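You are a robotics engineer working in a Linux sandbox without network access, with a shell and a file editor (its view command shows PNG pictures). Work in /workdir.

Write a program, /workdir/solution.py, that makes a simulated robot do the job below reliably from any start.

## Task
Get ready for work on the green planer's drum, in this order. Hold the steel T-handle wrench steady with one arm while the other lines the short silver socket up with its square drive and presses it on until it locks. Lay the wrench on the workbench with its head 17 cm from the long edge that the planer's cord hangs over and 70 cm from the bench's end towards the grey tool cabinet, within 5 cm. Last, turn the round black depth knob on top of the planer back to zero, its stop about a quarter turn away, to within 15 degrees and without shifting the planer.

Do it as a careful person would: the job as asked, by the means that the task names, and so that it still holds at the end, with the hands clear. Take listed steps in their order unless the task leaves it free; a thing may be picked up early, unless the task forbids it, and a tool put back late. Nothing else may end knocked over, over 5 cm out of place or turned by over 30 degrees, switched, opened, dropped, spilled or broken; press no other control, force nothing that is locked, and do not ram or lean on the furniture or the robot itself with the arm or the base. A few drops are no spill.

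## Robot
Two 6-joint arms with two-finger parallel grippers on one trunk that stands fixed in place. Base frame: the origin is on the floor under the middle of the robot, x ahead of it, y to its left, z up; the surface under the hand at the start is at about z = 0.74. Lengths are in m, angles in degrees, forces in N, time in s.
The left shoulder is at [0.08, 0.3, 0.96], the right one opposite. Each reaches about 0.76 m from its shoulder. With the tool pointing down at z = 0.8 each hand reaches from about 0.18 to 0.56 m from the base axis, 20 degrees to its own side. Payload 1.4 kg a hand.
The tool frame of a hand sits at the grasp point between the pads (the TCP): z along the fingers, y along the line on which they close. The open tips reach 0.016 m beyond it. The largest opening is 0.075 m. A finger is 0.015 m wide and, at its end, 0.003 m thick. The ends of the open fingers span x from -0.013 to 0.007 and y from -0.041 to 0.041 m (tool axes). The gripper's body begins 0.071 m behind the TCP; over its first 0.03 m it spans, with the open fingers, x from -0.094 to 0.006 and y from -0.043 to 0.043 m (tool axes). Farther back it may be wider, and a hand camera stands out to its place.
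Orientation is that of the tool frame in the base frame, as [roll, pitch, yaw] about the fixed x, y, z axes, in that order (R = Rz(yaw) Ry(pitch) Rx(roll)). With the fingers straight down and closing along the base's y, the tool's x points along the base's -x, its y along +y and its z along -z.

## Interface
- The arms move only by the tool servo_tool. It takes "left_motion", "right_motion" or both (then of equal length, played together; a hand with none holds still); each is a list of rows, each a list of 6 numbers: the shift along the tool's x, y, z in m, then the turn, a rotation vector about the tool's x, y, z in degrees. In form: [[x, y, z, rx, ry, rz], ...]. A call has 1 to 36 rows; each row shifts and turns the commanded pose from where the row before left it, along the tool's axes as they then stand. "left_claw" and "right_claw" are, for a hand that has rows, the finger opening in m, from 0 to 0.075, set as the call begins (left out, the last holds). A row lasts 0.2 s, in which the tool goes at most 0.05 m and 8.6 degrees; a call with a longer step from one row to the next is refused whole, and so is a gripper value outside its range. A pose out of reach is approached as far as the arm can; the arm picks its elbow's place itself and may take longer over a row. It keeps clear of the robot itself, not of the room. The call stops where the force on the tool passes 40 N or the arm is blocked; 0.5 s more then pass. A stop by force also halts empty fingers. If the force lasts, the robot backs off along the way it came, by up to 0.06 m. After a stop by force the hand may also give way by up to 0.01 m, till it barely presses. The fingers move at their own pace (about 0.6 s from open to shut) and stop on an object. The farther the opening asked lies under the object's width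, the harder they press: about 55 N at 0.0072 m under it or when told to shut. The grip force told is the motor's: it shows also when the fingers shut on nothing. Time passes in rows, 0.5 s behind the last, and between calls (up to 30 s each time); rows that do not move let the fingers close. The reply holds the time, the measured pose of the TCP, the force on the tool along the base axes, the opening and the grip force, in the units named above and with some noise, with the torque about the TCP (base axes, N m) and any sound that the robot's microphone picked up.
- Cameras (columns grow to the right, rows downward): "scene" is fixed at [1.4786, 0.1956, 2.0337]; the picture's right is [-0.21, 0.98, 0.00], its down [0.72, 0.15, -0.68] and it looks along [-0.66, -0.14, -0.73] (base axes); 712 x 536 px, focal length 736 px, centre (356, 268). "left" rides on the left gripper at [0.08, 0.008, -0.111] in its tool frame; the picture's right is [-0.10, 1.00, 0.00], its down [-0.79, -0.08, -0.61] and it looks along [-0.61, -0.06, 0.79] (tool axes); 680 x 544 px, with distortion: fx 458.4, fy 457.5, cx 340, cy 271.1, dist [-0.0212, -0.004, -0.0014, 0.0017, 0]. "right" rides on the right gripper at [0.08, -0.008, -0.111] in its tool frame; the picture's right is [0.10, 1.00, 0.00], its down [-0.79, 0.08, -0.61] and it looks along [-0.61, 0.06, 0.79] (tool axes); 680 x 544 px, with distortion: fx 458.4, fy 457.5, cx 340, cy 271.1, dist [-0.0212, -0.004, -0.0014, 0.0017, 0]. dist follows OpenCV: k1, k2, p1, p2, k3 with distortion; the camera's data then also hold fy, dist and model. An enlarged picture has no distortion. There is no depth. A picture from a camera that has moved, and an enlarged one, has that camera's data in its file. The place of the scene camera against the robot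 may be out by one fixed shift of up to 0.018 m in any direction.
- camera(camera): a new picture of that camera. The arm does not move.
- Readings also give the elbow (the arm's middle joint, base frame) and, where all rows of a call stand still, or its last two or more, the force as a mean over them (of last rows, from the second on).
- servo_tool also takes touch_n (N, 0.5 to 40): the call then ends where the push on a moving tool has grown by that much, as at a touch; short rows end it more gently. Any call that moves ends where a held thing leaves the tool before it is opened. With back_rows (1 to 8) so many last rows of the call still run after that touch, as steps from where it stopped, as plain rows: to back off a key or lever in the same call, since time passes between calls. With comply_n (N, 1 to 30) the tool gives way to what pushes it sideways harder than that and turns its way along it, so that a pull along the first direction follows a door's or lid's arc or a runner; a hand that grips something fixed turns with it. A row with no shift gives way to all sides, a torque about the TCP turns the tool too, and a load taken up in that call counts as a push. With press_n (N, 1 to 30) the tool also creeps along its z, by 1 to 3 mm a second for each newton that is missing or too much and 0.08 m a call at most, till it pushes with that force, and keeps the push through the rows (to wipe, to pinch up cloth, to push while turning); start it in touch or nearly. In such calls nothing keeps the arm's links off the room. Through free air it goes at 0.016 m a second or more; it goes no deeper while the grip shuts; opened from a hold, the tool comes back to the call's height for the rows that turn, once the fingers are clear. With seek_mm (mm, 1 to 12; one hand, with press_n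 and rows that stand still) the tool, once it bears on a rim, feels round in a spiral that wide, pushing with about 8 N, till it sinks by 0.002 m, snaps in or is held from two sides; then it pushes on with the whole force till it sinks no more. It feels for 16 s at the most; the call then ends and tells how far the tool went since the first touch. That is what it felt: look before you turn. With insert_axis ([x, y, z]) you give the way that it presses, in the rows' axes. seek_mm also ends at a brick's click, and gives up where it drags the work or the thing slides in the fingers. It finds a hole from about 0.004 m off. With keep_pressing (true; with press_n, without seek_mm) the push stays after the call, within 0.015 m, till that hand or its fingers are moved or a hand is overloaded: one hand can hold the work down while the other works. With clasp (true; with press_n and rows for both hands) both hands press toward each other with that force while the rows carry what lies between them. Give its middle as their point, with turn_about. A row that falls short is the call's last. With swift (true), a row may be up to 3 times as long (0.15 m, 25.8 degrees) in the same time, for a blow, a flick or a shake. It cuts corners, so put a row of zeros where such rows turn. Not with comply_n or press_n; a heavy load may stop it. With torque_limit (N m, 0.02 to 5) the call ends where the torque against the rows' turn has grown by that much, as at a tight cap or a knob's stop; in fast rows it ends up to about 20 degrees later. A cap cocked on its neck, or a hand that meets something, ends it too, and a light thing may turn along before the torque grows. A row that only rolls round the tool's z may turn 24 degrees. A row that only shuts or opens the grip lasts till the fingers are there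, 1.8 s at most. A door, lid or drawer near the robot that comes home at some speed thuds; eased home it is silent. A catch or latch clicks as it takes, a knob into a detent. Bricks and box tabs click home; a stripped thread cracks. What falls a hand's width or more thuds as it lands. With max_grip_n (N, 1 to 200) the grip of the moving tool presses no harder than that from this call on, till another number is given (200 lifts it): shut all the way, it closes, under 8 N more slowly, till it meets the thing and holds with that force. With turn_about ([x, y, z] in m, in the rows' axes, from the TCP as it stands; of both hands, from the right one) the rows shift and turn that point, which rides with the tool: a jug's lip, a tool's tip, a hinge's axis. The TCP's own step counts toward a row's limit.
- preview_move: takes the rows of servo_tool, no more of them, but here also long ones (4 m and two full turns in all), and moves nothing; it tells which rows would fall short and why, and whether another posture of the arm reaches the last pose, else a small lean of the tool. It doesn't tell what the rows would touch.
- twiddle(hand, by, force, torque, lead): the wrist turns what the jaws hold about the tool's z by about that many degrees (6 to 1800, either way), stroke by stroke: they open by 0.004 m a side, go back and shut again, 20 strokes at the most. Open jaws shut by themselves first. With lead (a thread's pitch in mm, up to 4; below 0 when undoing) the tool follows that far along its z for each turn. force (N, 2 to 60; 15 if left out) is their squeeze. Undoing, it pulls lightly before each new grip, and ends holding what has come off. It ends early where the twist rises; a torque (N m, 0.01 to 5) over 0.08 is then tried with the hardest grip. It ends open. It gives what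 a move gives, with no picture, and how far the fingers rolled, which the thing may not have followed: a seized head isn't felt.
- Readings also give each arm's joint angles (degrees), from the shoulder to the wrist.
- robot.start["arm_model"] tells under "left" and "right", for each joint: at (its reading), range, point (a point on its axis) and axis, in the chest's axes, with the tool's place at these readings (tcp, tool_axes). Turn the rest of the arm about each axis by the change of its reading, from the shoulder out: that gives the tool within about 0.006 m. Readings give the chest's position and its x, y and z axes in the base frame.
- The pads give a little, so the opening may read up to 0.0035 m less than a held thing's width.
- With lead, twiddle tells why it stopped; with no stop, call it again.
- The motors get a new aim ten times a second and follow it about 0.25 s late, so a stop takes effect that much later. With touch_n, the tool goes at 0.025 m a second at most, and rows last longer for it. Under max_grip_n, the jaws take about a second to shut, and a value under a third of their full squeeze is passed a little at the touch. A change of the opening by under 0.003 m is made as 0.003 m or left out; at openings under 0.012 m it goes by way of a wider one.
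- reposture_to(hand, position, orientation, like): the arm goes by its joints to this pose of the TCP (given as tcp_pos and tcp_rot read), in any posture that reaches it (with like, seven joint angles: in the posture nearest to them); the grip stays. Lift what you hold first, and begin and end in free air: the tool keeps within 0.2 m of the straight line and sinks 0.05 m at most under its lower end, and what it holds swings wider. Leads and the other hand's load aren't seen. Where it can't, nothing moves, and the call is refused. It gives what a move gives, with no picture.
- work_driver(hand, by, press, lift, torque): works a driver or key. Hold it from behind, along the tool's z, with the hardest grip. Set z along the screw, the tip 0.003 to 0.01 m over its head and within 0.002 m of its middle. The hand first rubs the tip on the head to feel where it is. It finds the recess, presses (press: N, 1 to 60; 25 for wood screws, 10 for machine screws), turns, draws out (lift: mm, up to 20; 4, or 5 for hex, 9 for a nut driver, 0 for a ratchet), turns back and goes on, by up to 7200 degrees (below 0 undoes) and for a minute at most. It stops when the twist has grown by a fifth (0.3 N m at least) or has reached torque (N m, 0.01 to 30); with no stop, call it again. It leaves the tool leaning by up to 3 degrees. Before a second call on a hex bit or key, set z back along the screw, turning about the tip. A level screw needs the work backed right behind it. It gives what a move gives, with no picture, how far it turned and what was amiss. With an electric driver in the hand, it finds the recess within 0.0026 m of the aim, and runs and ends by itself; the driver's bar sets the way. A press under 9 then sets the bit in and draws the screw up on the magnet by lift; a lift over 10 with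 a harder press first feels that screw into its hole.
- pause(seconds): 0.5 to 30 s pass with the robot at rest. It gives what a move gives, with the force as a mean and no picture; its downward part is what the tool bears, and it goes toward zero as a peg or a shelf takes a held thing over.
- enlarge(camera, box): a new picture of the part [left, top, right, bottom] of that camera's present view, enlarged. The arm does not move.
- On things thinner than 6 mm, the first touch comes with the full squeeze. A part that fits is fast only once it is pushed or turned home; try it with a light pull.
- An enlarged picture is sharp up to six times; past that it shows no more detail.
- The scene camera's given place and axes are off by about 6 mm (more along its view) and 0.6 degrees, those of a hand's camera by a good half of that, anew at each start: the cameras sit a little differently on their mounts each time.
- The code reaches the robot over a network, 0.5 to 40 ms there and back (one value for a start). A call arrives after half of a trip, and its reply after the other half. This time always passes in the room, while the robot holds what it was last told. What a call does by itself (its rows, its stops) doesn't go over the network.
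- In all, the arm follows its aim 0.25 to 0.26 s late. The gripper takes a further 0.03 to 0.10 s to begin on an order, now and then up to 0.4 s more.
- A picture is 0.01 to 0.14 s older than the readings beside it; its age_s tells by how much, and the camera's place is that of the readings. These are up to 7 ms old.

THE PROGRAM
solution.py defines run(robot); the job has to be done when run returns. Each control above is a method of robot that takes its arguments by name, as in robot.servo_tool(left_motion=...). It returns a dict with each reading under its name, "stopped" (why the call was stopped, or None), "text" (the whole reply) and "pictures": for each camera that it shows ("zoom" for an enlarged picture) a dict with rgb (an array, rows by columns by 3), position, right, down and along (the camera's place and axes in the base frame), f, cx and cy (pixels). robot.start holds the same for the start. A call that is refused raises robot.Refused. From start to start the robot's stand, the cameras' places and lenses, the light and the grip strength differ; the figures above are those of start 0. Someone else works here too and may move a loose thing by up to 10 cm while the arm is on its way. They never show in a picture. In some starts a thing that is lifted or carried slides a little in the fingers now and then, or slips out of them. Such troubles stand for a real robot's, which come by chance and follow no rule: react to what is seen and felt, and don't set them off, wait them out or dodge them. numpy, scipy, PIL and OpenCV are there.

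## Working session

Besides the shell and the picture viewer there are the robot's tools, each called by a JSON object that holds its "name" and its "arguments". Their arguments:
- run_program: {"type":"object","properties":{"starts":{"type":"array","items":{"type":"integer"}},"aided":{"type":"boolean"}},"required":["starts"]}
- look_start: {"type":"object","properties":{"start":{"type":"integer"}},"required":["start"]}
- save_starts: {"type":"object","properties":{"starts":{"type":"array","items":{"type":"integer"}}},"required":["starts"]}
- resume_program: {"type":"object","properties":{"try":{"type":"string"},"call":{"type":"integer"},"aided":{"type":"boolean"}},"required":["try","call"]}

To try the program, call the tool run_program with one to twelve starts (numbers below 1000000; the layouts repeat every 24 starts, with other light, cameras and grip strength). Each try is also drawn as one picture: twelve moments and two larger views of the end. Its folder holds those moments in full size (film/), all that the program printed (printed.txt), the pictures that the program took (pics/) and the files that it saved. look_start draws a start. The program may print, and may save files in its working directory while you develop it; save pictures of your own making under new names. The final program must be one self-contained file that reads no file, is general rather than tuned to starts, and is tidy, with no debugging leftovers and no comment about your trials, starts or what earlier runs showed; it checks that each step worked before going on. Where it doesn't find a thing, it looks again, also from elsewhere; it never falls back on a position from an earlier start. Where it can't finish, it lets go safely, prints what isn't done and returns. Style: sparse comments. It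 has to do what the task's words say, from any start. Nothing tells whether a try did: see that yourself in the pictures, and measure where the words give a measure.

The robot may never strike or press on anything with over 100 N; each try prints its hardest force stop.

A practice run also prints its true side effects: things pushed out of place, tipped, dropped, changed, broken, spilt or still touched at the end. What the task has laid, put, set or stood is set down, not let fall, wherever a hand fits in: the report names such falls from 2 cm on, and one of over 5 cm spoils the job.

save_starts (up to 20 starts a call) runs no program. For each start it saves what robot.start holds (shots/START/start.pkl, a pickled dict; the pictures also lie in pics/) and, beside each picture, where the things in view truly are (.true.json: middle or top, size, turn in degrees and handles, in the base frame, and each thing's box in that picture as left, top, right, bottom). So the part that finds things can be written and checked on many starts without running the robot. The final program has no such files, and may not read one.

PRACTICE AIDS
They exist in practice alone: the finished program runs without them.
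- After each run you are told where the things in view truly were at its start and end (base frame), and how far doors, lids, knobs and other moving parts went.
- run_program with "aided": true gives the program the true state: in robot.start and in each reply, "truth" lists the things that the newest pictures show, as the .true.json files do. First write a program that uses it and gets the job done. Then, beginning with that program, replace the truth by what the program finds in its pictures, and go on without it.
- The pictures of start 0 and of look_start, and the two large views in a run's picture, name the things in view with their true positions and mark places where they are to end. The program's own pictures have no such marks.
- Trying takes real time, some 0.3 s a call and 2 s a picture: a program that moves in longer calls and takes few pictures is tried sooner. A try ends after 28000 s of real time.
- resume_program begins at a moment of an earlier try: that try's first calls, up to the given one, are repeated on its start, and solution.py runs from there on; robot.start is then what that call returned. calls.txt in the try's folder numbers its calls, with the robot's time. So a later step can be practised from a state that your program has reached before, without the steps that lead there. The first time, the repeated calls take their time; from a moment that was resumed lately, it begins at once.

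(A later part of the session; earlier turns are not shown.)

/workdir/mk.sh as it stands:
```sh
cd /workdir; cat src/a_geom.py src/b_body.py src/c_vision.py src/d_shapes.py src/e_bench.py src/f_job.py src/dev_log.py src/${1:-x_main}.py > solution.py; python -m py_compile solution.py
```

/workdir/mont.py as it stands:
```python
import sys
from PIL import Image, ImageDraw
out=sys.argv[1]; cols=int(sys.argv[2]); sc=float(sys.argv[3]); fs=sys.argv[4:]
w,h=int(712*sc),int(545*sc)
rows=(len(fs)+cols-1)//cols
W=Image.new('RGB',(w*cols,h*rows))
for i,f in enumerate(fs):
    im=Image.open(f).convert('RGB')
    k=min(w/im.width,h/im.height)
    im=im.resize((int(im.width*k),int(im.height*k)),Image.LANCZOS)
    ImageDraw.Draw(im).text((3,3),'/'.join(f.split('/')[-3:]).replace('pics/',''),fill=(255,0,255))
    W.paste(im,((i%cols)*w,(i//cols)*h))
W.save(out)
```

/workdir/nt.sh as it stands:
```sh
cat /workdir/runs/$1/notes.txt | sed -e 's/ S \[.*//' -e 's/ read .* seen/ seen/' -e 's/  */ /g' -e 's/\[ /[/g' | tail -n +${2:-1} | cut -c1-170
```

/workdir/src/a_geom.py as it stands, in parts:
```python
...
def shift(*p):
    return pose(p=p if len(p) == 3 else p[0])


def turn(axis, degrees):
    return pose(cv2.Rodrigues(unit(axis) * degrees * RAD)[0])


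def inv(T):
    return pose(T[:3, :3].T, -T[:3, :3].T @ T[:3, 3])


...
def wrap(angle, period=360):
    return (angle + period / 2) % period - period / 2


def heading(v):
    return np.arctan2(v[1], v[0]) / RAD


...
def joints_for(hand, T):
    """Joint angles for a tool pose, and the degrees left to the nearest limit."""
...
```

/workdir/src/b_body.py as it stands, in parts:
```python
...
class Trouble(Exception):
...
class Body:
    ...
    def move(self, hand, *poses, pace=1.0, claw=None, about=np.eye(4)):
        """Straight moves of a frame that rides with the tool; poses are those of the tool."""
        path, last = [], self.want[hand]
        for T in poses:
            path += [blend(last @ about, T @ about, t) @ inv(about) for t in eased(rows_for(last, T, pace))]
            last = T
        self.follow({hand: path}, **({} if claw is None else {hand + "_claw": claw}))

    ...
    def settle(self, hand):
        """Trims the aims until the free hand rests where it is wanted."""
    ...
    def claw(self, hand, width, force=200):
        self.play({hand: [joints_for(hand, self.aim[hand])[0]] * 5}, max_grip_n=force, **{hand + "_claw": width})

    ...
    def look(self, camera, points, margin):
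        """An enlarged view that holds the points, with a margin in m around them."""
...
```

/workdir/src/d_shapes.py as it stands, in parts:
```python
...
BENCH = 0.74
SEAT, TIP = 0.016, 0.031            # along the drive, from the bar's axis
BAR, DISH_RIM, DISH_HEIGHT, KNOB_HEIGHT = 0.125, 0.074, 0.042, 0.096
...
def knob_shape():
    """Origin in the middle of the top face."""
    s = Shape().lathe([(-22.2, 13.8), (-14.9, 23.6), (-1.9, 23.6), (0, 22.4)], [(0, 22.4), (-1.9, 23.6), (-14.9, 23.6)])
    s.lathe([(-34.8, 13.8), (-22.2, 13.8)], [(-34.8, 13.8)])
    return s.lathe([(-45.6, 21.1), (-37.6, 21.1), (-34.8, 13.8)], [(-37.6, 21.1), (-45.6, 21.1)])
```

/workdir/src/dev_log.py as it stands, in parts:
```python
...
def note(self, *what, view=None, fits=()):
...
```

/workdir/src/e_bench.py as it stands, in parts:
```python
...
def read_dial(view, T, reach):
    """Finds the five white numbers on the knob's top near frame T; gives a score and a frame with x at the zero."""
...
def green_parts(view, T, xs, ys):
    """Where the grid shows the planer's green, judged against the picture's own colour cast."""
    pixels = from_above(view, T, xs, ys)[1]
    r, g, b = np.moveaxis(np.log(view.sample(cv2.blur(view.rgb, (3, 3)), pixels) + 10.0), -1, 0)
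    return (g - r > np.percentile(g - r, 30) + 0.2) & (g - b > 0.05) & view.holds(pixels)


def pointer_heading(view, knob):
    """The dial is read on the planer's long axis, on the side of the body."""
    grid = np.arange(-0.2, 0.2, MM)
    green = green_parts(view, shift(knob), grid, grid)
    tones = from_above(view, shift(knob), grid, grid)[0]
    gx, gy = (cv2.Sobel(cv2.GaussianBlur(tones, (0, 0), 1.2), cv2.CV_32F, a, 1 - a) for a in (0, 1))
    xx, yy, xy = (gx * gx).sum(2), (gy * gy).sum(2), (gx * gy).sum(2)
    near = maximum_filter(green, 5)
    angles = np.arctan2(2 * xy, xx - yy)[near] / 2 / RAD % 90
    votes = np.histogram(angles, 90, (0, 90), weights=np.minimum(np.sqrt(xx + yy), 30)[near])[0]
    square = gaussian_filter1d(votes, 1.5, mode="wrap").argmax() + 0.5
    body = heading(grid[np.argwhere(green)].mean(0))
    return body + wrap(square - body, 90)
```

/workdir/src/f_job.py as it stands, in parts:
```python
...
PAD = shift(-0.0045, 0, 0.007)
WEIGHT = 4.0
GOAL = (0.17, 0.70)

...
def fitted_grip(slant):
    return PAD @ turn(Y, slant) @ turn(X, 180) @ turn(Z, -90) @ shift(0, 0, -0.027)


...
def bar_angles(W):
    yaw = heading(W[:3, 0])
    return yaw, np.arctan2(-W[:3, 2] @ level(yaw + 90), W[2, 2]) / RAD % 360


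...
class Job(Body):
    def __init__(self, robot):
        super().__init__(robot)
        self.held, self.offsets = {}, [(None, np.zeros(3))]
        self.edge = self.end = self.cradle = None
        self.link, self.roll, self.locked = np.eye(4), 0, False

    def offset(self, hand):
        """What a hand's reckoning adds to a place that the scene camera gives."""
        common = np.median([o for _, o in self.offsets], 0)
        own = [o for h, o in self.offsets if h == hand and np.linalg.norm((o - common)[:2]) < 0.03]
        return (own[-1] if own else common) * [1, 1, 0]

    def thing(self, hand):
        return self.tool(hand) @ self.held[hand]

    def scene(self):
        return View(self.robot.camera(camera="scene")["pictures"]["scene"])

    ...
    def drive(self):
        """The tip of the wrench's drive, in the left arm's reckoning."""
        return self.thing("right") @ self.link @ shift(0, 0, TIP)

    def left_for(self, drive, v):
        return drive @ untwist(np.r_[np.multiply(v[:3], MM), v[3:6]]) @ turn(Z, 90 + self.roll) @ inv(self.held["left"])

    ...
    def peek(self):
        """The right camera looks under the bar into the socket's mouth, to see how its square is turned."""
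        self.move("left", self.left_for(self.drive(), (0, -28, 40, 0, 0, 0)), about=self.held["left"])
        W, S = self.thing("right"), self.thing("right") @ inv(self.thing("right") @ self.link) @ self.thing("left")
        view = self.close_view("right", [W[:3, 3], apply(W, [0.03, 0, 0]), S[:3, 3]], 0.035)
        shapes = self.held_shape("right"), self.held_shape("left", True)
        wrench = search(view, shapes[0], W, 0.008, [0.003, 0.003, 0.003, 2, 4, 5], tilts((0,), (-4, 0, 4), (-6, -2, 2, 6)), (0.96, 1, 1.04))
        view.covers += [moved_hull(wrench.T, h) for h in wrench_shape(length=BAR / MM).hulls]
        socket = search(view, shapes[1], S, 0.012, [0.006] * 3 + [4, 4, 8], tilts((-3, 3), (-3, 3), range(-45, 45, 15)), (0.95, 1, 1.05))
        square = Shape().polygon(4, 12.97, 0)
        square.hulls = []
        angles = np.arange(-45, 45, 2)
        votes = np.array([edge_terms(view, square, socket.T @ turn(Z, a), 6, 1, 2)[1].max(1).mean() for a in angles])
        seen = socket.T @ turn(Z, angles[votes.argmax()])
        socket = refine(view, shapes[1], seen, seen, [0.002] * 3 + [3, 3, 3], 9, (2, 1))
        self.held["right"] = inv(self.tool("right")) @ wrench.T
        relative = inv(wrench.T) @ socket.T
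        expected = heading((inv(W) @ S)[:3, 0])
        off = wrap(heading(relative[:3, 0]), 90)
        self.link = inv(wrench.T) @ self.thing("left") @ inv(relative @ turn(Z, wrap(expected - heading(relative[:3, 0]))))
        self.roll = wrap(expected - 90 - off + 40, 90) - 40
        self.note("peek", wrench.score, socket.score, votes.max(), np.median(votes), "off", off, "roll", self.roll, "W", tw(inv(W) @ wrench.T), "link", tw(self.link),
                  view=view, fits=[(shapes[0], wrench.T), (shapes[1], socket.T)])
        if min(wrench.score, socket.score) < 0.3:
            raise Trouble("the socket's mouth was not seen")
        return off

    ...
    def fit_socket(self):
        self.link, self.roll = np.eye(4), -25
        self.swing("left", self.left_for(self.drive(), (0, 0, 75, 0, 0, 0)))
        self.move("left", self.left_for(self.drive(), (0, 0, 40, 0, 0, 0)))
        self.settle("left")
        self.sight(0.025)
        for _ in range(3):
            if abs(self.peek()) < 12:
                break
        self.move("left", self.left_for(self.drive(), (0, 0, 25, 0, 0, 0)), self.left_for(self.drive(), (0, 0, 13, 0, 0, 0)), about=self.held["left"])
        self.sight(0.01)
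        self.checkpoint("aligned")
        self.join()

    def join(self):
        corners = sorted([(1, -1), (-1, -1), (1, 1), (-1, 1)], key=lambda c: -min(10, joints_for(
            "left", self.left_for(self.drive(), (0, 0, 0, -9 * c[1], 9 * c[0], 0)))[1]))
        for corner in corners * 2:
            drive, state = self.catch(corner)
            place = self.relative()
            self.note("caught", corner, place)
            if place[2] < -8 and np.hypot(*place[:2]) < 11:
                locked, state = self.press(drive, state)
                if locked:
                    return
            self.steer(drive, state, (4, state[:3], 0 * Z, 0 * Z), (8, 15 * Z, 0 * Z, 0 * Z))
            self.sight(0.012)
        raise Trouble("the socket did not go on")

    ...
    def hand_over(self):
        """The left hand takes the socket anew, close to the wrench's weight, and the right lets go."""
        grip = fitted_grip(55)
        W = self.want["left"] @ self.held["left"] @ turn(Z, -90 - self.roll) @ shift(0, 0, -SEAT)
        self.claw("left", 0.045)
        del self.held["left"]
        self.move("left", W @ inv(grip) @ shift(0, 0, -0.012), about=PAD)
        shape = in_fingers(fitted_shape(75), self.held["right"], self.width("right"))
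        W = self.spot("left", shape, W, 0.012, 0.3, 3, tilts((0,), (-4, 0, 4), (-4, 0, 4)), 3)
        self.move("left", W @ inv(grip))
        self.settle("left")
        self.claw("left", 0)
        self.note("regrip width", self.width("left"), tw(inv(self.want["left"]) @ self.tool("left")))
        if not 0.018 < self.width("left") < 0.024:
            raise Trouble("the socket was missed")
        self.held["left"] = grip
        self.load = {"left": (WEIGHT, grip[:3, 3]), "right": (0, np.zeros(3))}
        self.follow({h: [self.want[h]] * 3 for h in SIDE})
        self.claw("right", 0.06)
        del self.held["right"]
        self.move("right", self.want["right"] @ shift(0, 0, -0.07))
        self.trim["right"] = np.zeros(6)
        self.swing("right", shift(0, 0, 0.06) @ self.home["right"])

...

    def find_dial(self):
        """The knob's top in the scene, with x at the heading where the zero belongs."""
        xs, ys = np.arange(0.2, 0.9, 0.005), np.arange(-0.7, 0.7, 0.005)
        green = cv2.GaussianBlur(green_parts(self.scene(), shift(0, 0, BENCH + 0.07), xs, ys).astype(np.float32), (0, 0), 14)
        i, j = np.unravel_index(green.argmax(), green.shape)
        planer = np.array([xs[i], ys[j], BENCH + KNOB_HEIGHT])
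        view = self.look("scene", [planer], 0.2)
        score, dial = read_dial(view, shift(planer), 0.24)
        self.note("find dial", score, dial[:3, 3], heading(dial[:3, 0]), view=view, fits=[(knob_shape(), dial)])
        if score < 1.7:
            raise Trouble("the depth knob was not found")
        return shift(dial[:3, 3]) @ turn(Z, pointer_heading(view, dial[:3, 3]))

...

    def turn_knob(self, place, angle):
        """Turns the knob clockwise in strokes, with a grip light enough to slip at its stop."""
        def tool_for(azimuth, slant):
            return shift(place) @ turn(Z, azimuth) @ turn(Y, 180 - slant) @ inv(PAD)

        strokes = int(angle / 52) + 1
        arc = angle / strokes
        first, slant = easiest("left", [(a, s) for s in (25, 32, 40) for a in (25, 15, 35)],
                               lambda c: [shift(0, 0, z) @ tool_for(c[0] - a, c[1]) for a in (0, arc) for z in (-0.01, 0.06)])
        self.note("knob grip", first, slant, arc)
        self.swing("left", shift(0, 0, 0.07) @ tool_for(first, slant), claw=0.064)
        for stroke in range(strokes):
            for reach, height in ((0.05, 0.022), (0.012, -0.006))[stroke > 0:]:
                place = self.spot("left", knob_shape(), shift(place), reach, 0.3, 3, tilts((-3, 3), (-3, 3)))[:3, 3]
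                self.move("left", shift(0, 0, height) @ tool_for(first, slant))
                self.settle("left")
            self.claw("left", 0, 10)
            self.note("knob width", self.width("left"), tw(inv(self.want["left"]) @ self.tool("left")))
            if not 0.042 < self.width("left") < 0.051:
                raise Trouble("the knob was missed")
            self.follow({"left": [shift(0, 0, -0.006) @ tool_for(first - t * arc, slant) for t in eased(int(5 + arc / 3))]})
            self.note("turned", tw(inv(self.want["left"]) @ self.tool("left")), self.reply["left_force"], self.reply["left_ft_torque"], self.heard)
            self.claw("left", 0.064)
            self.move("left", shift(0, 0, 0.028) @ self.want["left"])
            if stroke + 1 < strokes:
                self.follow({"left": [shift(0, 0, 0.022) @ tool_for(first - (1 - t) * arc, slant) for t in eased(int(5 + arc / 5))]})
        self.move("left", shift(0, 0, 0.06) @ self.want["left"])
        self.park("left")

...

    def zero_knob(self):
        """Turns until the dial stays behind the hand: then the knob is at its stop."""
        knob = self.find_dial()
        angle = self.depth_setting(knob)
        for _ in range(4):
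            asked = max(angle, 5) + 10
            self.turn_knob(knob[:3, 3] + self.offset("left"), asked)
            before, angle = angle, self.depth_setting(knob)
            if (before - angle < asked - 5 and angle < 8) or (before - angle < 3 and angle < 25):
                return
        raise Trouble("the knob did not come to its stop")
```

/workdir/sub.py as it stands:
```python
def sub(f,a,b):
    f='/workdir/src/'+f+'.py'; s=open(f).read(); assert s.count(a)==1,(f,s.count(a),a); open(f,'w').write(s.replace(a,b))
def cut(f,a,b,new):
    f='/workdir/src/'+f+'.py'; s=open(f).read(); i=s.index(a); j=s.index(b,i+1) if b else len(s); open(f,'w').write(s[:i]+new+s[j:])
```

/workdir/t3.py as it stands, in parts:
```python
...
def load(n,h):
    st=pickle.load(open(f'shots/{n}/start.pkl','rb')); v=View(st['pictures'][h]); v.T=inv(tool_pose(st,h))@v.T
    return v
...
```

{"name": "run_program", "arguments": {"starts": [40,28,24,32,33,34], "aided": true}}

```text
start 40: the program ran to its end; ended at 128 s after 63 calls; force stops 0; side effects: t handle is still touched; picture: runs/027_start40/film.png
truly, at the start (base frame, m): sliding t-handle middle [0.493, -0.107, 0.781], turned -45.0 degrees; workbench middle top [0.5, 0.08, 0.74], turned -90.0 degrees; planer depth knob middle [0.583, 0.272, 0.814], turned to 90.0 degrees (shut 0.0, open 240.0); ten millimetre socket middle [0.42, -0.25, 0.762], turned -90.0 degrees; try square middle [0.331, 0.434, 0.744], turned 48.0 degrees; t-handle bar middle [0.493, -0.104, 0.788], slid to -0.0 (shut 0.115, open -0.111); planer front shoe middle [0.583, 0.278, 0.744], slid to 0.0007 (shut 0.0, open 0.002); electric planer middle [0.575, 0.408, 0.813], turned -89.0 degrees; steel parts dish middle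 [0.5, -0.1, 0.761], turned -90.0 degrees; wax tin lid middle [0.5, -0.6, 0.767], turned -90.0 degrees; wax tin middle [0.5, -0.6, 0.755], turned -90.0 degrees; clamp bolt middle [0.648, 0.099, 0.745], turned -64.0 degrees
truly, at the end (base frame, m): sliding t-handle middle [0.48, 0.042, 0.939], turned -10.0 degrees; workbench middle top [0.5, 0.08, 0.74], turned -90.0 degrees; planer depth knob middle [0.583, 0.272, 0.814], turned to 89.9 degrees (shut 0.0, open 240.0); t-handle bar middle [0.477, 0.036, 0.939], slid to -0.0001 (shut 0.115, open -0.111); ten millimetre socket middle [0.485, 0.072, 0.937], turned -152.0 degrees; steel parts dish middle [0.5, -0.1, 0.761], turned -90.0 degrees; clamp bolt middle [0.648, 0.099, 0.745], turned -64.0 degrees; planer front shoe middle [0.583, 0.278, 0.744], slid to 0.0007 (shut 0.0, open 0.002); electric planer middle [0.575, 0.408, 0.813], turned -89.0 degrees; try square middle [0.332, 0.435, 0.744], turned 48.0 degrees; long nail middle [0.847, -0.1, 0.743], turned -90.0 degrees
truly, parts that move: planer depth knob turns from 0 (shut) to 240 (open) degrees: 90 at the start, 89.9 to 90 on the way, 89.9 at the end; t-handle bar slides from 115 (shut) to -111 (open) mm: -0 at the start, -0.2 to -0 on the way, -0.1 at the end; planer front shoe slides from 0 (shut) to 2 (open) mm: 0.7 at the start, 0.7 to 0.7 on the way, 0.7 at the end
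TROUBLE laid a pose is out of reach

start 28: the program ran to its end; ended at 223 s after 105 calls; force stops 0; side effects: none; picture: runs/027_start28/film.png
truly, at the start (base frame, m): sliding t-handle middle [0.543, -0.107, 0.781], turned -45.0 degrees; workbench middle top [0.55, 0.08, 0.74], turned -90.0 degrees; planer depth knob middle [0.631, 0.272, 0.814], turned to 90.0 degrees (shut 0.0, open 240.0); ten millimetre socket middle [0.47, -0.25, 0.762], turned -90.0 degrees; try square middle [0.381, 0.434, 0.744], turned 48.0 degrees; t-handle bar middle [0.543, -0.104, 0.788], slid to -0.0 (shut 0.115, open -0.111); planer front shoe middle [0.631, 0.278, 0.744], slid to 0.0007 (shut 0.0, open 0.002); electric planer middle [0.625, 0.409, 0.813], turned -90.0 degrees; steel parts dish middle [0.55, -0.1, 0.761], turned -90.0 degrees; wax tin lid middle [0.55, -0.6, 0.767], turned -90.0 degrees; wax tin middle [0.55, -0.6, 0.755], turned -90.0 degrees; clamp bolt middle [0.698, 0.099, 0.745], turned -64.0 degrees
truly, at the end (base frame, m): sliding t-handle middle [0.42, 0.035, 0.751], turned -2.0 degrees; workbench middle top [0.55, 0.08, 0.74], turned -90.0 degrees; planer depth knob middle [0.631, 0.272, 0.814], turned to 0.0 degrees (shut 0.0, open 240.0); try square middle [0.383, 0.435, 0.744], turned 48.0 degrees; ten millimetre socket middle [0.421, 0.066, 0.751], turned -2.0 degrees; steel parts dish middle [0.55, -0.1, 0.761], turned -90.0 degrees; electric planer middle [0.625, 0.409, 0.813], turned -90.0 degrees; planer front shoe middle [0.631, 0.278, 0.744], slid to 0.0 (shut 0.0, open 0.002); t-handle bar middle [0.418, 0.029, 0.751], slid to -0.0 (shut 0.115, open -0.111); wax tin lid middle [0.55, -0.6, 0.767],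 turned -90.0 degrees; wax tin middle [0.55, -0.6, 0.755], turned -90.0 degrees; clamp bolt middle [0.698, 0.099, 0.745], turned -64.0 degrees
truly, parts that move: planer depth knob turns from 0 (shut) to 240 (open) degrees: 90 at the start, 0 to 90 on the way, 0 at the end; t-handle bar slides from 115 (shut) to -111 (open) mm: -0 at the start, -0.3 to -0 on the way, -0 at the end; planer front shoe slides from 0 (shut) to 2 (open) mm: 0.7 at the start, 0 to 0.7 on the way, 0 at the end

start 24: the program ran to its end; ended at 227 s after 109 calls; force stops 0; side effects: none; picture: runs/027_start24/film.png
truly, at the start (base frame, m): sliding t-handle middle [0.543, -0.157, 0.781], turned -45.0 degrees; workbench middle top [0.55, 0.03, 0.74], turned -90.0 degrees; planer depth knob middle [0.633, 0.222, 0.814], turned to 90.0 degrees (shut 0.0, open 240.0); ten millimetre socket middle [0.47, -0.3, 0.762], turned -90.0 degrees; try square middle [0.381, 0.384, 0.744], turned 48.0 degrees; t-handle bar middle [0.543, -0.154, 0.788], slid to -0.0 (shut 0.115, open -0.111); steel parts dish middle [0.55, -0.15, 0.761], turned -90.0 degrees; electric planer middle [0.624, 0.358, 0.813], turned -89.0 degrees; planer front shoe middle [0.633, 0.228, 0.744], slid to 0.0007 (shut 0.0, open 0.002); wax tin lid middle [0.55, -0.65, 0.767], turned -90.0 degrees; wax tin middle [0.55, -0.65, 0.755], turned -90.0 degrees; clamp bolt middle [0.698, 0.049, 0.745], turned -64.0 degrees
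truly, at the end (base frame, m): sliding t-handle middle [0.424, -0.005, 0.751], turned -9.0 degrees; workbench middle top [0.55, 0.03, 0.74], turned -90.0 degrees; planer depth knob middle [0.634, 0.221, 0.814], turned to 0.0 degrees (shut 0.0, open 240.0); try square middle [0.383, 0.385, 0.744], turned 48.0 degrees; steel parts dish middle [0.55, -0.15, 0.761], turned -90.0 degrees; electric planer middle [0.624, 0.358, 0.813], turned -89.0 degrees; ten millimetre socket middle [0.428, 0.029, 0.751], turned -30.0 degrees; planer front shoe middle [0.634, 0.227, 0.744], slid to 0.0 (shut 0.0, open 0.002); t-handle bar middle [0.422, -0.011, 0.751], slid to 0.0012 (shut 0.115, open -0.111); wax tin lid middle [0.55, -0.65, 0.767], turned -90.0 degrees; wax tin middle [0.55, -0.65, 0.755], turned -90.0 degrees
truly, parts that move: planer depth knob turns from 0 (shut) to 240 (open) degrees: 90 at the start, -0 to 90 on the way, 0 at the end; t-handle bar slides from 115 (shut) to -111 (open) mm: -0 at the start, -0 to 1.2 on the way, 1.2 at the end; planer front shoe slides from 0 (shut) to 2 (open) mm: 0.7 at the start, 0 to 0.7 on the way, 0 at the end; planer drum turns from 0 (shut) to 360 (open) degrees: 1.9 at the start, 1.9 to 1.9 on the way, 1.9 at the end; planer trigger slides from 0 (shut) to 7 (open) mm: -0 at the start, -0 to -0 on the way, -0 at the end

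start 32: the program ran to its end; ended at 97 s after 49 calls; force stops 0; side effects: t handle is still touched; socket is still touched; picture: runs/027_start32/film.png
truly, at the start (base frame, m): sliding t-handle middle [0.493, -0.107, 0.781], turned -45.0 degrees; workbench middle top [0.5, 0.08, 0.74], turned -90.0 degrees; planer depth knob middle [0.583, 0.272, 0.814], turned to 90.0 degrees (shut 0.0, open 240.0); ten millimetre socket middle [0.42, -0.25, 0.762], turned -90.0 degrees; try square middle [0.331, 0.434, 0.744], turned 48.0 degrees; planer front shoe middle [0.583, 0.278, 0.744], slid to 0.0007 (shut 0.0, open 0.002); electric planer middle [0.575, 0.408, 0.813], turned -89.0 degrees; t-handle bar middle [0.493, -0.104, 0.788], slid to -0.0 (shut 0.115, open -0.111); steel parts dish middle [0.5, -0.1, 0.761], turned -90.0 degrees; wax tin lid middle [0.5, -0.6, 0.767], turned -90.0 degrees; wax tin middle [0.5, -0.6, 0.755], turned -90.0 degrees; clamp bolt middle [0.648, 0.099, 0.745], turned -64.0 degrees
truly, at the end (base frame, m): sliding t-handle middle [0.458, 0.048, 0.967], turned -7.0 degrees; workbench middle top [0.5, 0.08, 0.74], turned -90.0 degrees; planer depth knob middle [0.583, 0.272, 0.814], turned to 89.9 degrees (shut 0.0, open 240.0); t-handle bar middle [0.455, 0.041, 0.967], slid to -0.0003 (shut 0.115, open -0.111); ten millimetre socket middle [0.497, 0.132, 0.946], turned 7.0 degrees; steel parts dish middle [0.5, -0.1, 0.761], turned -90.0 degrees; planer front shoe middle [0.583, 0.278, 0.744], slid to 0.0007 (shut 0.0, open 0.002); clamp bolt middle [0.648, 0.099, 0.745], turned -64.0 degrees; electric planer middle [0.575, 0.408, 0.813], turned -89.0 degrees; try square middle [0.332, 0.435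, 0.744], turned 48.0 degrees
truly, parts that move: planer depth knob turns from 0 (shut) to 240 (open) degrees: 90 at the start, 89.9 to 90 on the way, 89.9 at the end; planer front shoe slides from 0 (shut) to 2 (open) mm: 0.7 at the start, 0.7 to 0.7 on the way, 0.7 at the end; t-handle bar slides from 115 (shut) to -111 (open) mm: -0 at the start, -0.3 to -0 on the way, -0.3 at the end
TROUBLE fitted the socket's mouth was not seen

start 33: the program ran to its end; ended at 366 s after 173 calls; force stops 0; side effects: none; picture: runs/027_start33/film.png
truly, at the start (base frame, m): sliding t-handle middle [0.543, -0.107, 0.781], turned -45.0 degrees; workbench middle top [0.55, 0.08, 0.74], turned -90.0 degrees; planer depth knob middle [0.631, 0.272, 0.814], turned to 90.0 degrees (shut 0.0, open 240.0); ten millimetre socket middle [0.47, -0.25, 0.762], turned -90.0 degrees; try square middle [0.381, 0.434, 0.744], turned 48.0 degrees; t-handle bar middle [0.543, -0.104, 0.788], slid to -0.0 (shut 0.115, open -0.111); planer front shoe middle [0.631, 0.278, 0.744], slid to 0.0007 (shut 0.0, open 0.002); electric planer middle [0.625, 0.409, 0.813], turned -90.0 degrees; steel parts dish middle [0.55, -0.1, 0.761], turned -90.0 degrees; wax tin lid middle [0.55, -0.6, 0.767], turned -90.0 degrees; wax tin middle [0.55, -0.6, 0.755], turned -90.0 degrees; clamp bolt middle [0.698, 0.099, 0.745], turned -64.0 degrees
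truly, at the end (base frame, m): sliding t-handle middle [0.42, 0.028, 0.751], turned -3.0 degrees; workbench middle top [0.55, 0.08, 0.74], turned -90.0 degrees; planer depth knob middle [0.63, 0.272, 0.814], turned to 0.0 degrees (shut 0.0, open 240.0); try square middle [0.383, 0.436, 0.744], turned 48.0 degrees; ten millimetre socket middle [0.422, 0.058, 0.751], turned -3.0 degrees; steel parts dish middle [0.55, -0.1, 0.761], turned -90.0 degrees; electric planer middle [0.624, 0.409, 0.813], turned -90.0 degrees; planer front shoe middle [0.63, 0.278, 0.744], slid to 0.0 (shut 0.0, open 0.002); t-handle bar middle [0.417, 0.021, 0.751], slid to -0.0005 (shut 0.115, open -0.111); wax tin lid middle [0.55, -0.6, 0.767], turned -90.0 degrees; wax tin middle [0.55, -0.6, 0.755], turned -90.0 degrees; clamp bolt middle [0.698, 0.099, 0.745], turned -64.0 degrees
truly, parts that move: planer depth knob turns from 0 (shut) to 240 (open) degrees: 90 at the start, -0 to 90 on the way, 0 at the end; t-handle bar slides from 115 (shut) to -111 (open) mm: -0 at the start, -0.5 to -0 on the way, -0.5 at the end; planer front shoe slides from 0 (shut) to 2 (open) mm: 0.7 at the start, 0 to 0.7 on the way, 0 at the end; planer trigger slides from 0 (shut) to 7 (open) mm: -0 at the start, -0 to -0 on the way, -0 at the end
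TROUBLE knob the knob did not come to its stop

start 34: the program ran to its end; ended at 228 s after 109 calls; force stops 0; side effects: none; picture: runs/027_start34/film.png
truly, at the start (base frame, m): sliding t-handle middle [0.493, -0.107, 0.781], turned -45.0 degrees; workbench middle top [0.5, 0.08, 0.74], turned -90.0 degrees; planer depth knob middle [0.583, 0.272, 0.814], turned to 90.0 degrees (shut 0.0, open 240.0); ten millimetre socket middle [0.42, -0.25, 0.762], turned -90.0 degrees; try square middle [0.331, 0.434, 0.744], turned 48.0 degrees; planer front shoe middle [0.583, 0.278, 0.744], slid to 0.0007 (shut 0.0, open 0.002); electric planer middle [0.575, 0.408, 0.813], turned -89.0 degrees; t-handle bar middle [0.493, -0.104, 0.788], slid to -0.0 (shut 0.115, open -0.111); steel parts dish middle [0.5, -0.1, 0.761], turned -90.0 degrees; wax tin lid middle [0.5, -0.6, 0.767], turned -90.0 degrees; wax tin middle [0.5, -0.6, 0.755], turned -90.0 degrees; clamp bolt middle [0.648, 0.099, 0.745], turned -64.0 degrees
truly, at the end (base frame, m): sliding t-handle middle [0.378, 0.015, 0.751], turned -8.0 degrees; workbench middle top [0.5, 0.08, 0.74], turned -90.0 degrees; planer depth knob middle [0.584, 0.272, 0.814], turned to 0.0 degrees (shut 0.0, open 240.0); try square middle [0.333, 0.435, 0.744], turned 48.0 degrees; electric planer middle [0.575, 0.408, 0.813], turned -89.0 degrees; steel parts dish middle [0.5, -0.1, 0.761], turned -90.0 degrees; planer front shoe middle [0.583, 0.278, 0.744], slid to 0.0 (shut 0.0, open 0.002); ten millimetre socket middle [0.382, 0.045, 0.751], turned 172.0 degrees; t-handle bar middle [0.375, 0.009, 0.751], slid to -0.0003 (shut 0.115, open -0.111); wax tin lid middle [0.5, -0.6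, 0.767], turned -90.0 degrees; wax tin middle [0.5, -0.6, 0.755], turned -90.0 degrees; clamp bolt middle [0.648, 0.099, 0.745], turned -64.0 degrees
truly, parts that move: planer depth knob turns from 0 (shut) to 240 (open) degrees: 90 at the start, -0 to 90 on the way, 0 at the end; planer front shoe slides from 0 (shut) to 2 (open) mm: 0.7 at the start, 0 to 0.7 on the way, 0 at the end; t-handle bar slides from 115 (shut) to -111 (open) mm: -0 at the start, -0.4 to -0 on the way, -0.3 at the end; planer drum turns from 0 (shut) to 360 (open) degrees: 2.8 at the start, 2.8 to 2.8 on the way, 2.8 at the end
```

```bash
cd /workdir; grep -v "^ *[0-9]* *[0-9.]* *\(find\|carry\|CHECK\)" runs/027_start40/notes.txt | tail -17 | sed -e 's/  */ /g' | cut -c1-190; echo; tail -7 runs/027_start32/notes.txt | sed -e 's/  */ /g'| cut -c1-190; echo; sh nt.sh 027_start33 | grep -A60 "find dial" | grep "dial\|knob\|turned"; python mont.py view/a.png 4 0.7 $(ls runs/027_start40/fit*.jpg | tail -1) $(ls runs/027_start32/fit*.jpg | tail -3) $(ls runs/027_start33/fit*.jpg | sed -n '7,8p;13,14p')
```

```text
 37 71.5 spot right 0.51 [-0.6 -2.9 3. 0.2 -0.2 0.1]
 39 75.6 wrench width 25 180 0.021 [ 1.5 -0.5 0.4 0.1 0.2 0.2]
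 41 84.9 trim [0. 0. 0. 0. 0. 0.]
 44 92.0 sight 0.60 0.51 read [ 0.9 -1.9 40. -0.3 -0.1 0.1] seen [18.7 16.2 45.9 -2.4 0.1 0.1] S [ 0.1 -0.3 1.7 0.5 -0.5 -0. ]
 46 94.8 peek 0.56 0.73 0.96 0.49 off -7.76 roll -21.93 W [-0.6 0.3 -1. -0.4 -0.9 -0.7] link [-19.7 -14.9 0.5 5.2 -0.3 5.5]
 48 98.7 sight 0.56 0.52 read [ 0.2 -4.2 13.9 -0.5 0.3 0.3] seen [-1.1 -5.5 16.3 1.5 -1.5 0.3] S [ 0.1 -0.6 0.4 -0.6 -0.4 0. ]
 50 101.8 sight 0.58 0.47 read [ 4.1 -7. 6. 8.4 9.4 -0. ] seen [ 5.2 1.8 5.8 9.1 10.7 -0.1] S [ 0. 0.4 -0.1 0.3 0.1 -0. ]
 52 104.6 sight 0.58 0.48 read [ 4.1 -8.2 5.7 8.6 9.6 0.5] seen [ 5.1 -9.9 3.7 8.8 9.6 0.5] S [ 0.1 -0.1 0.1 -0.1 -0.2 -0. ]
 54 106.9 sight 0.59 0.47 read [ 5.2 -9.7 5.8 8.5 9.4 0.7] seen [ 5.7 -10.4 4.6 8.2 9.3 0.7] S [ 0. -0.2 -0.1 -0. 0.2 0. ]
 55 112.7 steer [-1.8 0.4 -8.2 8.1 8.9 0.5] [-4.7, 2.6, -2.3] [3.2, -2.0, -1.2] 
 56 117.0 steer [ 2.1 3.9 -17.6 0.3 -0.1 -0.9] [3.6, 4.3, -0.1] [-0.5, -4.0, -4.7] 
 56 117.0 caught (1 -1) [ 2.139 3.865 -17.594 0.255 -0.107 -0.9 ]
 57 119.2 steer [ 2.8 3.5 -23.6 -1.1 0. -0.7] [3.8, 18.8, -1.0] [-1.5, -16.3, -1.2] snap
 58 121.3 steer [ 4. 2.7 -13.4 -0.3 1.3 -1.1] [-3.6, -1.3, 0.0] [2.8, 1.7, -6.0] snap
 59 123.1 steer [ 4.2 3.3 -12. -0. 1.2 -1.2] [0.3, -5.7, -0.2] [2.9, 6.6, -2.8] snap
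 60 124.8 steer [ 3.2 3.5 -14.7 0. 0.4 -1.2] [-2.2, -0.2, 0.2] [-0.9, -0.1, -4.0] snap
 61 126.6 TROUBLE a pose is out of reach

 39 74.8 carry margin 17.01
 41 83.5 trim [ 0.045 0.32 0.228 -1.5 0.127 -0.01 ]
 41 83.5 CHECKPOINT wrench
 45 92.4 sight 0.38 0.49 read [ 1.3 -1.3 39.4 -0.3 -0.2 0.6] seen [ 14. -20.6 39.5 0.5 -0.4 0.6] S [-0. -0. -0.2 0. 1. 0. ]
 47 94.9 peek 0.53 0.27 0.50 0.42 off 33.31 roll -56.07 W [-0. -0.6 1.6 -0.3 1.7 -0. ] link [-18.7 3.8 20. -5.7 1.8 -2.4]
 47 94.9 TROUBLE the socket's mouth was not seen
 47 94.9 CHECKPOINT trouble

 87 179.8 find dial 2.26 [0.652 0.277 0.836] 180.00
 88 179.8 dial 2.18 144.00 38.50
 88 179.8 knob grip 25 32 51.33
 94 191.2 knob width 0.0493 [-0.2 -0.6 -0.4 0.2 0.1 0.1]
 95 196.5 turned [0.8 1. -1.7 -0.4 0.3 -0.4] [-8.0, 0.9, -0.5] [0.05, 0.06, 0.12] snapclick
101 210.0 knob width 0.0497 [3.1 -0.3 2.3 0.2 0.3 0.1]
102 215.3 turned [5.1 0.8 0.3 -0.4 0.9 -1.4] [-3.6, 0.4, 0.2] [-0.01, -0.02, 0.19] snapclickclick
108 228.3 knob width 0.0493 [-0.2 0.2 1.2 -0.1 -0.2 -0.1]
109 233.6 turned [3.8 1.3 -0.8 -0. 0.8 -1.1] [-1.8, 0.8, 0.7] [-0.03, -0.09, 0.08] snapclickclick
114 243.9 dial 2.14 54.00 38.50
114 243.9 knob grip 25 32 32.00
120 254.9 knob width 0.0493 [0.5 0.3 1.7 -0. -0.2 -0.2]
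121 258.9 turned [2.5 0.8 0.7 -0.6 0.3 -3.4] [1.1, -1.4, -0.5] [-0.17, -0.12, 0.49] snapclickclick
127 270.8 knob width 0.0493 [0.2 0.4 -0. 0.1 -0.2 0. ]
128 274.7 turned [1.2 1.2 -0.5 -0.7 -0.1 -2.4] [-2.4, -0.5, -0.5] [-0.1, -0.11, 0.35] snapclickclick
133 284.1 dial 2.17 54.00 38.50
133 284.1 knob grip 25 32 32.00
139 295.1 knob width 0.0495 [0.8 0.9 1.5 0.2 -0.1 0.3]
140 299.1 turned [1.8 0.9 1.2 -0.9 -0. -3.6] [-1.1, -0.4, -0.9] [0.0, -0.03, 0.6] snapclickclick
146 310.7 knob width 0.0493 [1.9 0.4 1.8 0.1 0.1 0.3]
147 314.7 turned [1.6 1.2 1.7 -0.4 0.1 -2.1] [-3.6, 0.4, -0.1] [-0.11, -0.03, 0.37] snapclickclick
152 324.1 dial 2.16 54.00 38.50
152 324.1 knob grip 25 32 32.00
158 335.1 knob width 0.0495 [1. 0.7 -0.2 -0. -0.1 0.1]
159 339.1 turned [1. -0.3 0.4 -0.6 -0.1 -3. ] [-2.2, -0.8, 0.4] [-0.14, -0.06, 0.46] snapclickclick
165 350.9 knob width 0.0493 [0.7 0.7 0.4 0.2 -0.2 0.2]
166 354.8 turned [1.3 1.1 0.1 -0.9 -0. -2.7] [-1.7, -0.4, -0.1] [-0.17, 0.0, 0.43] snapclickclick
171 364.6 dial 2.16 54.00 38.50
171 364.6 TROUBLE the knob did not come to its stop
```

View /workdir/view/a.png

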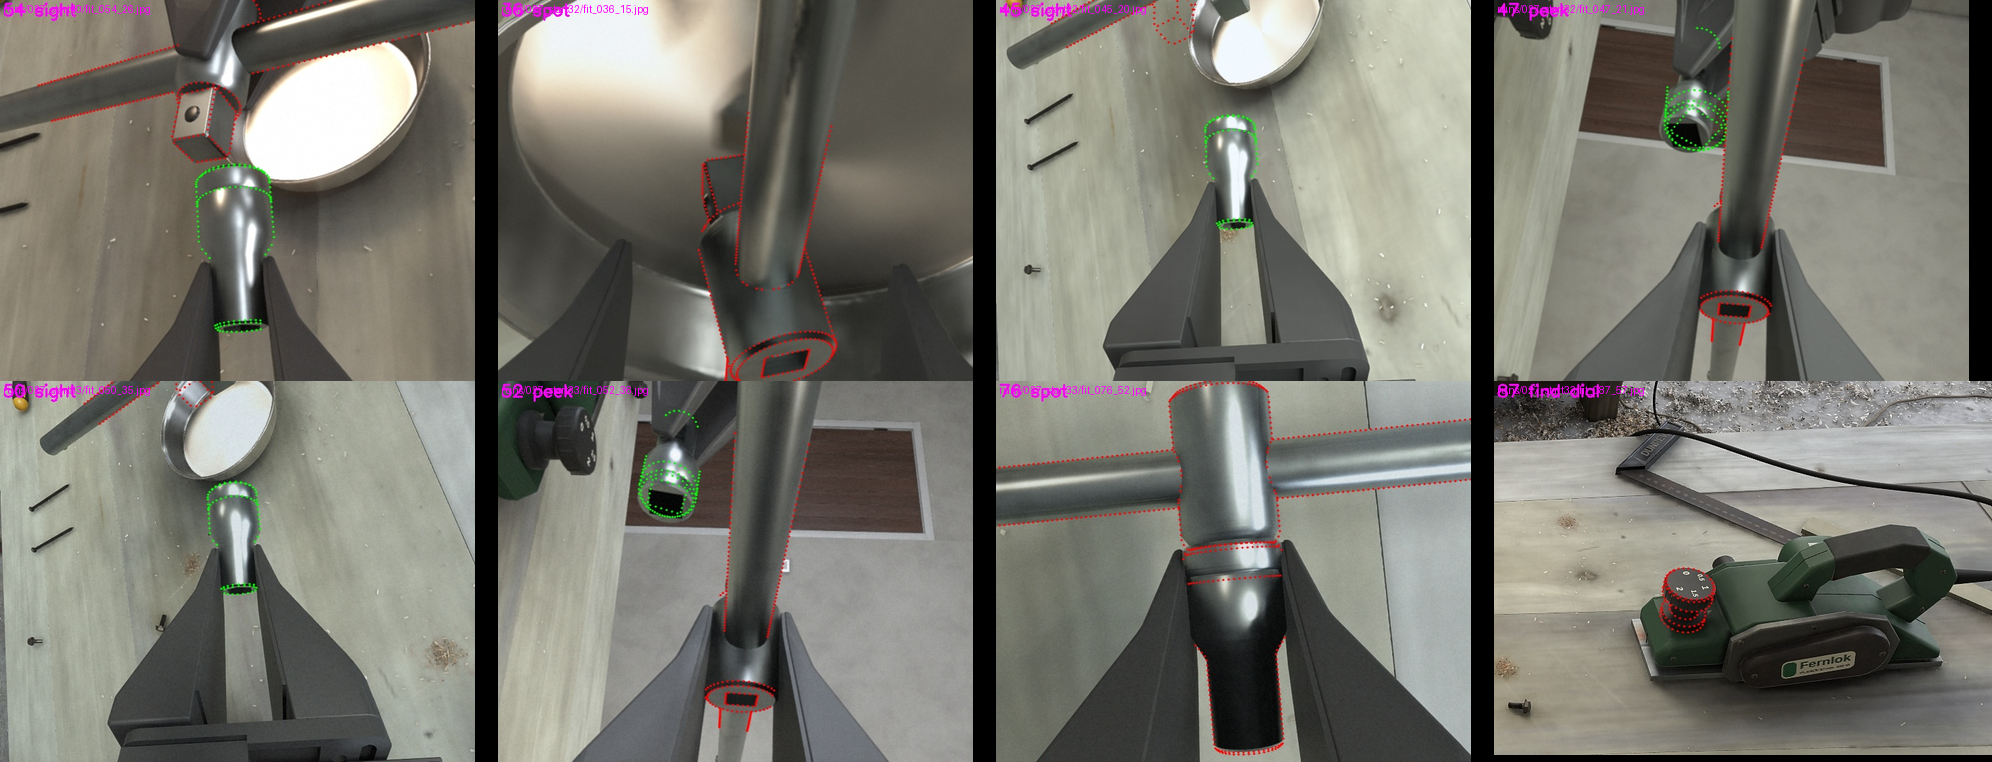

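```bash
cd /workdir; export OMP_NUM_THREADS=1; cat > m2.py <<'E'
exec(open('dev.py').read()); exec(open('src/f_job.py').read())
def grip(slant, roll=0):
    return PAD @ turn(Y, slant) @ turn(X, 180) @ turn(Z, -90 - roll) @ shift(0, 0, -0.027)
for r in sorted(glob.glob('runs/02[367]_*/state_fitted.pkl')):
    s=pickle.load(open(r,'rb'))
    W=s['want']['left']@s['held']['left']@turn(Z,-90-s['roll'])@shift(0,0,-SEAT)
    print(r[5:16],W[:3,3].round(3),np.round(bar_angles(W)),'roll %.0f'%s['roll'],joints_for('left',s['want']['left'])[0].round(),joints_for('left',W@inv(grip(55)))[0].round(),
      [round(min(joints_for('left',W@inv(grip(a,b))@shift(0,0,-k))[1] for k in (0,.012))) for a,b in ((55,0),(50,-8),(45,-10))])
E
python m2.py
```

```text
023_start24 [0.48 0.04 0.95] [172.  92.] roll -16 [ -5.  38.  87.  42.  56. -85.] [-13.  42.  67.  67.  36. -96.] [19, 23, 24]
023_start25 [0.47 0.05 0.96] [173.  90.] roll -26 [ -5.  29.  97.  36.  54. -85.] [-12.  39.  68.  72.  36. -97.] [13, 22, 23]
023_start26 [0.47 0.04 0.95] [173.  91.] roll -36 [ -6.  29. 103.  17.  55. -89.] [-13.  44.  63.  73.  37. -98.] [12, 21, 22]
023_start27 [0.48 0.03 0.94] [172.  91.] roll -35 [ -7.  29. 104.  12.  52. -91.] [-14.  43.  65.  68.  36. -98.] [18, 21, 22]
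023_start28 [0.47 0.04 0.95] [171.  92.] roll -25 [ -4.  36.  89.  40.  56. -81.] [-12.  44.  62.  74.  37. -93.] [11, 26, 27]
023_start29 [0.46 0.04 0.95] [165.  88.] roll -26 [ -5.  32.  94.  35.  56. -75.] [-14.  38.  70.  67.  33. -88.] [19, 32, 34]
023_start30 [0.49 0.05 0.95] [173.  91.] roll -28 [ -5.  33.  93.  32.  52. -88.] [-12.  47.  56.  77.  36. -96.] [8, 23, 24]
026_start15 [0.47 0.04 0.95] [173.  87.] roll -24 [ -7.  26. 101.  26.  49. -89.] [ -15.   35.   75.   61.   31. -100.] [18, 20, 21]
026_start17 [0.47 0.04 0.96] [174.  90.] roll -24 [ -6.  24. 107.  19.  51. -91.] [-14.  32.  79.  58.  34. -99.] [19, 20, 21]
026_start28 [0.47 0.04 0.95] [171.  92.] roll -25 [ -5.  34.  92.  35.  57. -85.] [-13.  44.  62.  73.  37. -95.] [12, 24, 25]
026_start36 [0.47 0.04 0.95] [172.  91.] roll -22 [ -6.  28. 100.  28.  52. -86.] [-13.  34.  77.  60.  35. -96.] [22, 23, 24]
027_start24 [0.47 0.04 0.94] [171.  93.] roll -27 [ -5.  35.  95.  28.  59. -84.] [-13.  43.  66.  69.  38. -94.] [16, 24, 25]
027_start28 [0.48 0.04 0.95] [172.  92.] roll -24 [ -5.  36.  90.  37.  56. -85.] [-12.  45.  61.  74.  37. -95.] [11, 24, 25]
027_start33 [0.46 0.04 0.97] [174.  88.] roll -34 [ -7.  23. 104.  23.  50. -89.] [ -14.   39.   64.   74.   34. -100.] [11, 20, 21]
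027_start34 [0.47 0.03 0.95] [168.  95.] roll -29 [ -8.  30. 100.  22.  51. -89.] [-14.  44.  64.  70.  40. -93.] [15, 25, 26]
027_start40 [0.49 0.04 0.94] [170.  93.] roll -24 [ -6.  41.  82.  44.  53. -86.] [-12.  57.  43.  86.  38. -93.] [-2, 17, 22]
```

```bash
cd /workdir; export OMP_NUM_THREADS=1; cat > /tmp/e4.py <<'E'
exec(open('/workdir/sub.py').read())
sub('f_job','turn(X, 180) @ turn(Z, -90) @ shift(0, 0, -0.027)','turn(X, 180) @ turn(Z, -84) @ shift(0, 0, -0.027)')
sub('f_job','grip = fitted_grip(55)','grip = fitted_grip(50)')
sub('f_job','''(0, 0, 75, 0, 0, 0)))
        self.move("left", self.left_for(self.drive(), (0, 0, 40, 0, 0, 0)))''','''(0, 30, 75, 0, 0, 0)))
        self.move("left", self.left_for(self.drive(), (0, 30, 28, 0, 0, 0)))''')
sub('f_job','''about=self.held["left"])
            if np.abs(self.sight''','''about=self.held["left"])
            self.settle("left")
            if np.abs(self.sight''')
sub('f_job','''                if locked:
                    return
''','''                if locked:
                    self.link = inv(self.thing("right")) @ self.thing("left") @ turn(Z, -90 - self.roll) @ shift(0, 0, -SEAT)
                    self.locked = True
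                    return
''')
sub('f_job','''        W = self.want["left"] @ self.held["left"] @ turn(Z, -90 - self.roll) @ shift(0, 0, -SEAT)
        self.claw("left", 0.045)
        del self.held["left"]
''','''        W = self.thing("right") @ self.link
        self.claw("left", 0.045)
        self.held.pop("left", None)
''')
cut('e_bench','def pointer_heading',None,'')
s=open('/workdir/src/e_bench.py').read().rstrip()+'\n'; open('/workdir/src/e_bench.py','w').write(s)
cut('f_job','    def find_dial','    def turn_knob','''    def find_dial(self, hint=None):
        """The knob's top in the scene, with x at its zero."""
        if hint is None:
            xs, ys = np.arange(0.2, 0.9, 0.005), np.arange(-0.7, 0.7, 0.005)
            green = green_parts(self.scene(), shift(0, 0, BENCH + 0.07), xs, ys)
            i, j = np.unravel_index(cv2.GaussianBlur(green.astype(np.float32), (0, 0), 14).argmax(), green.shape)
            hint = self.find_dial_near(np.array([xs[i], ys[j], BENCH + KNOB_HEIGHT]), 0.24)[:3, 3]
        return self.find_dial_near(hint, 0.02)

    def find_dial_near(self, place, reach):
        view = self.look("scene", [place], min(reach + 0.03, 0.2))
        score, dial = read_dial(view, shift(place), reach)
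        self.note("dial", score, dial[:3, 3], heading(dial[:3, 0]), view=view, fits=[(knob_shape(), dial)])
        if score < 1.7:
            raise Trouble("the depth knob's dial was not seen")
        return dial

''')
cut('f_job','    def zero_knob',None,'''    def zero_knob(self):
        """Turns until the dial no longer follows the hand: then the knob is at its stop."""
        dial = self.find_dial()
        for _ in range(6):
            self.turn_knob(dial[:3, 3] + self.offset("left"), max(QUARTER + 6 - self.turned, 18))
            before, dial = dial, self.find_dial(dial[:3, 3])
            step = wrap(heading(before[:3, 0]) - heading(dial[:3, 0]))
            self.turned += step
            if abs(step) < 5 and self.turned > QUARTER / 2:
                return
        raise Trouble("the knob did not come to its stop")
''')
sub('f_job','GOAL = (0.17, 0.70)','GOAL, QUARTER = (0.17, 0.70), 90')
sub('f_job','self.link, self.roll, self.locked = np.eye(4), 0, False','self.link, self.roll, self.locked, self.turned = np.eye(4), 0, False, 0')
sub('f_job','self.claw("left", 0, 10)','self.claw("left", 0, 9)')
E
python /tmp/e4.py; sh mk.sh
```

```text
(no output)
```

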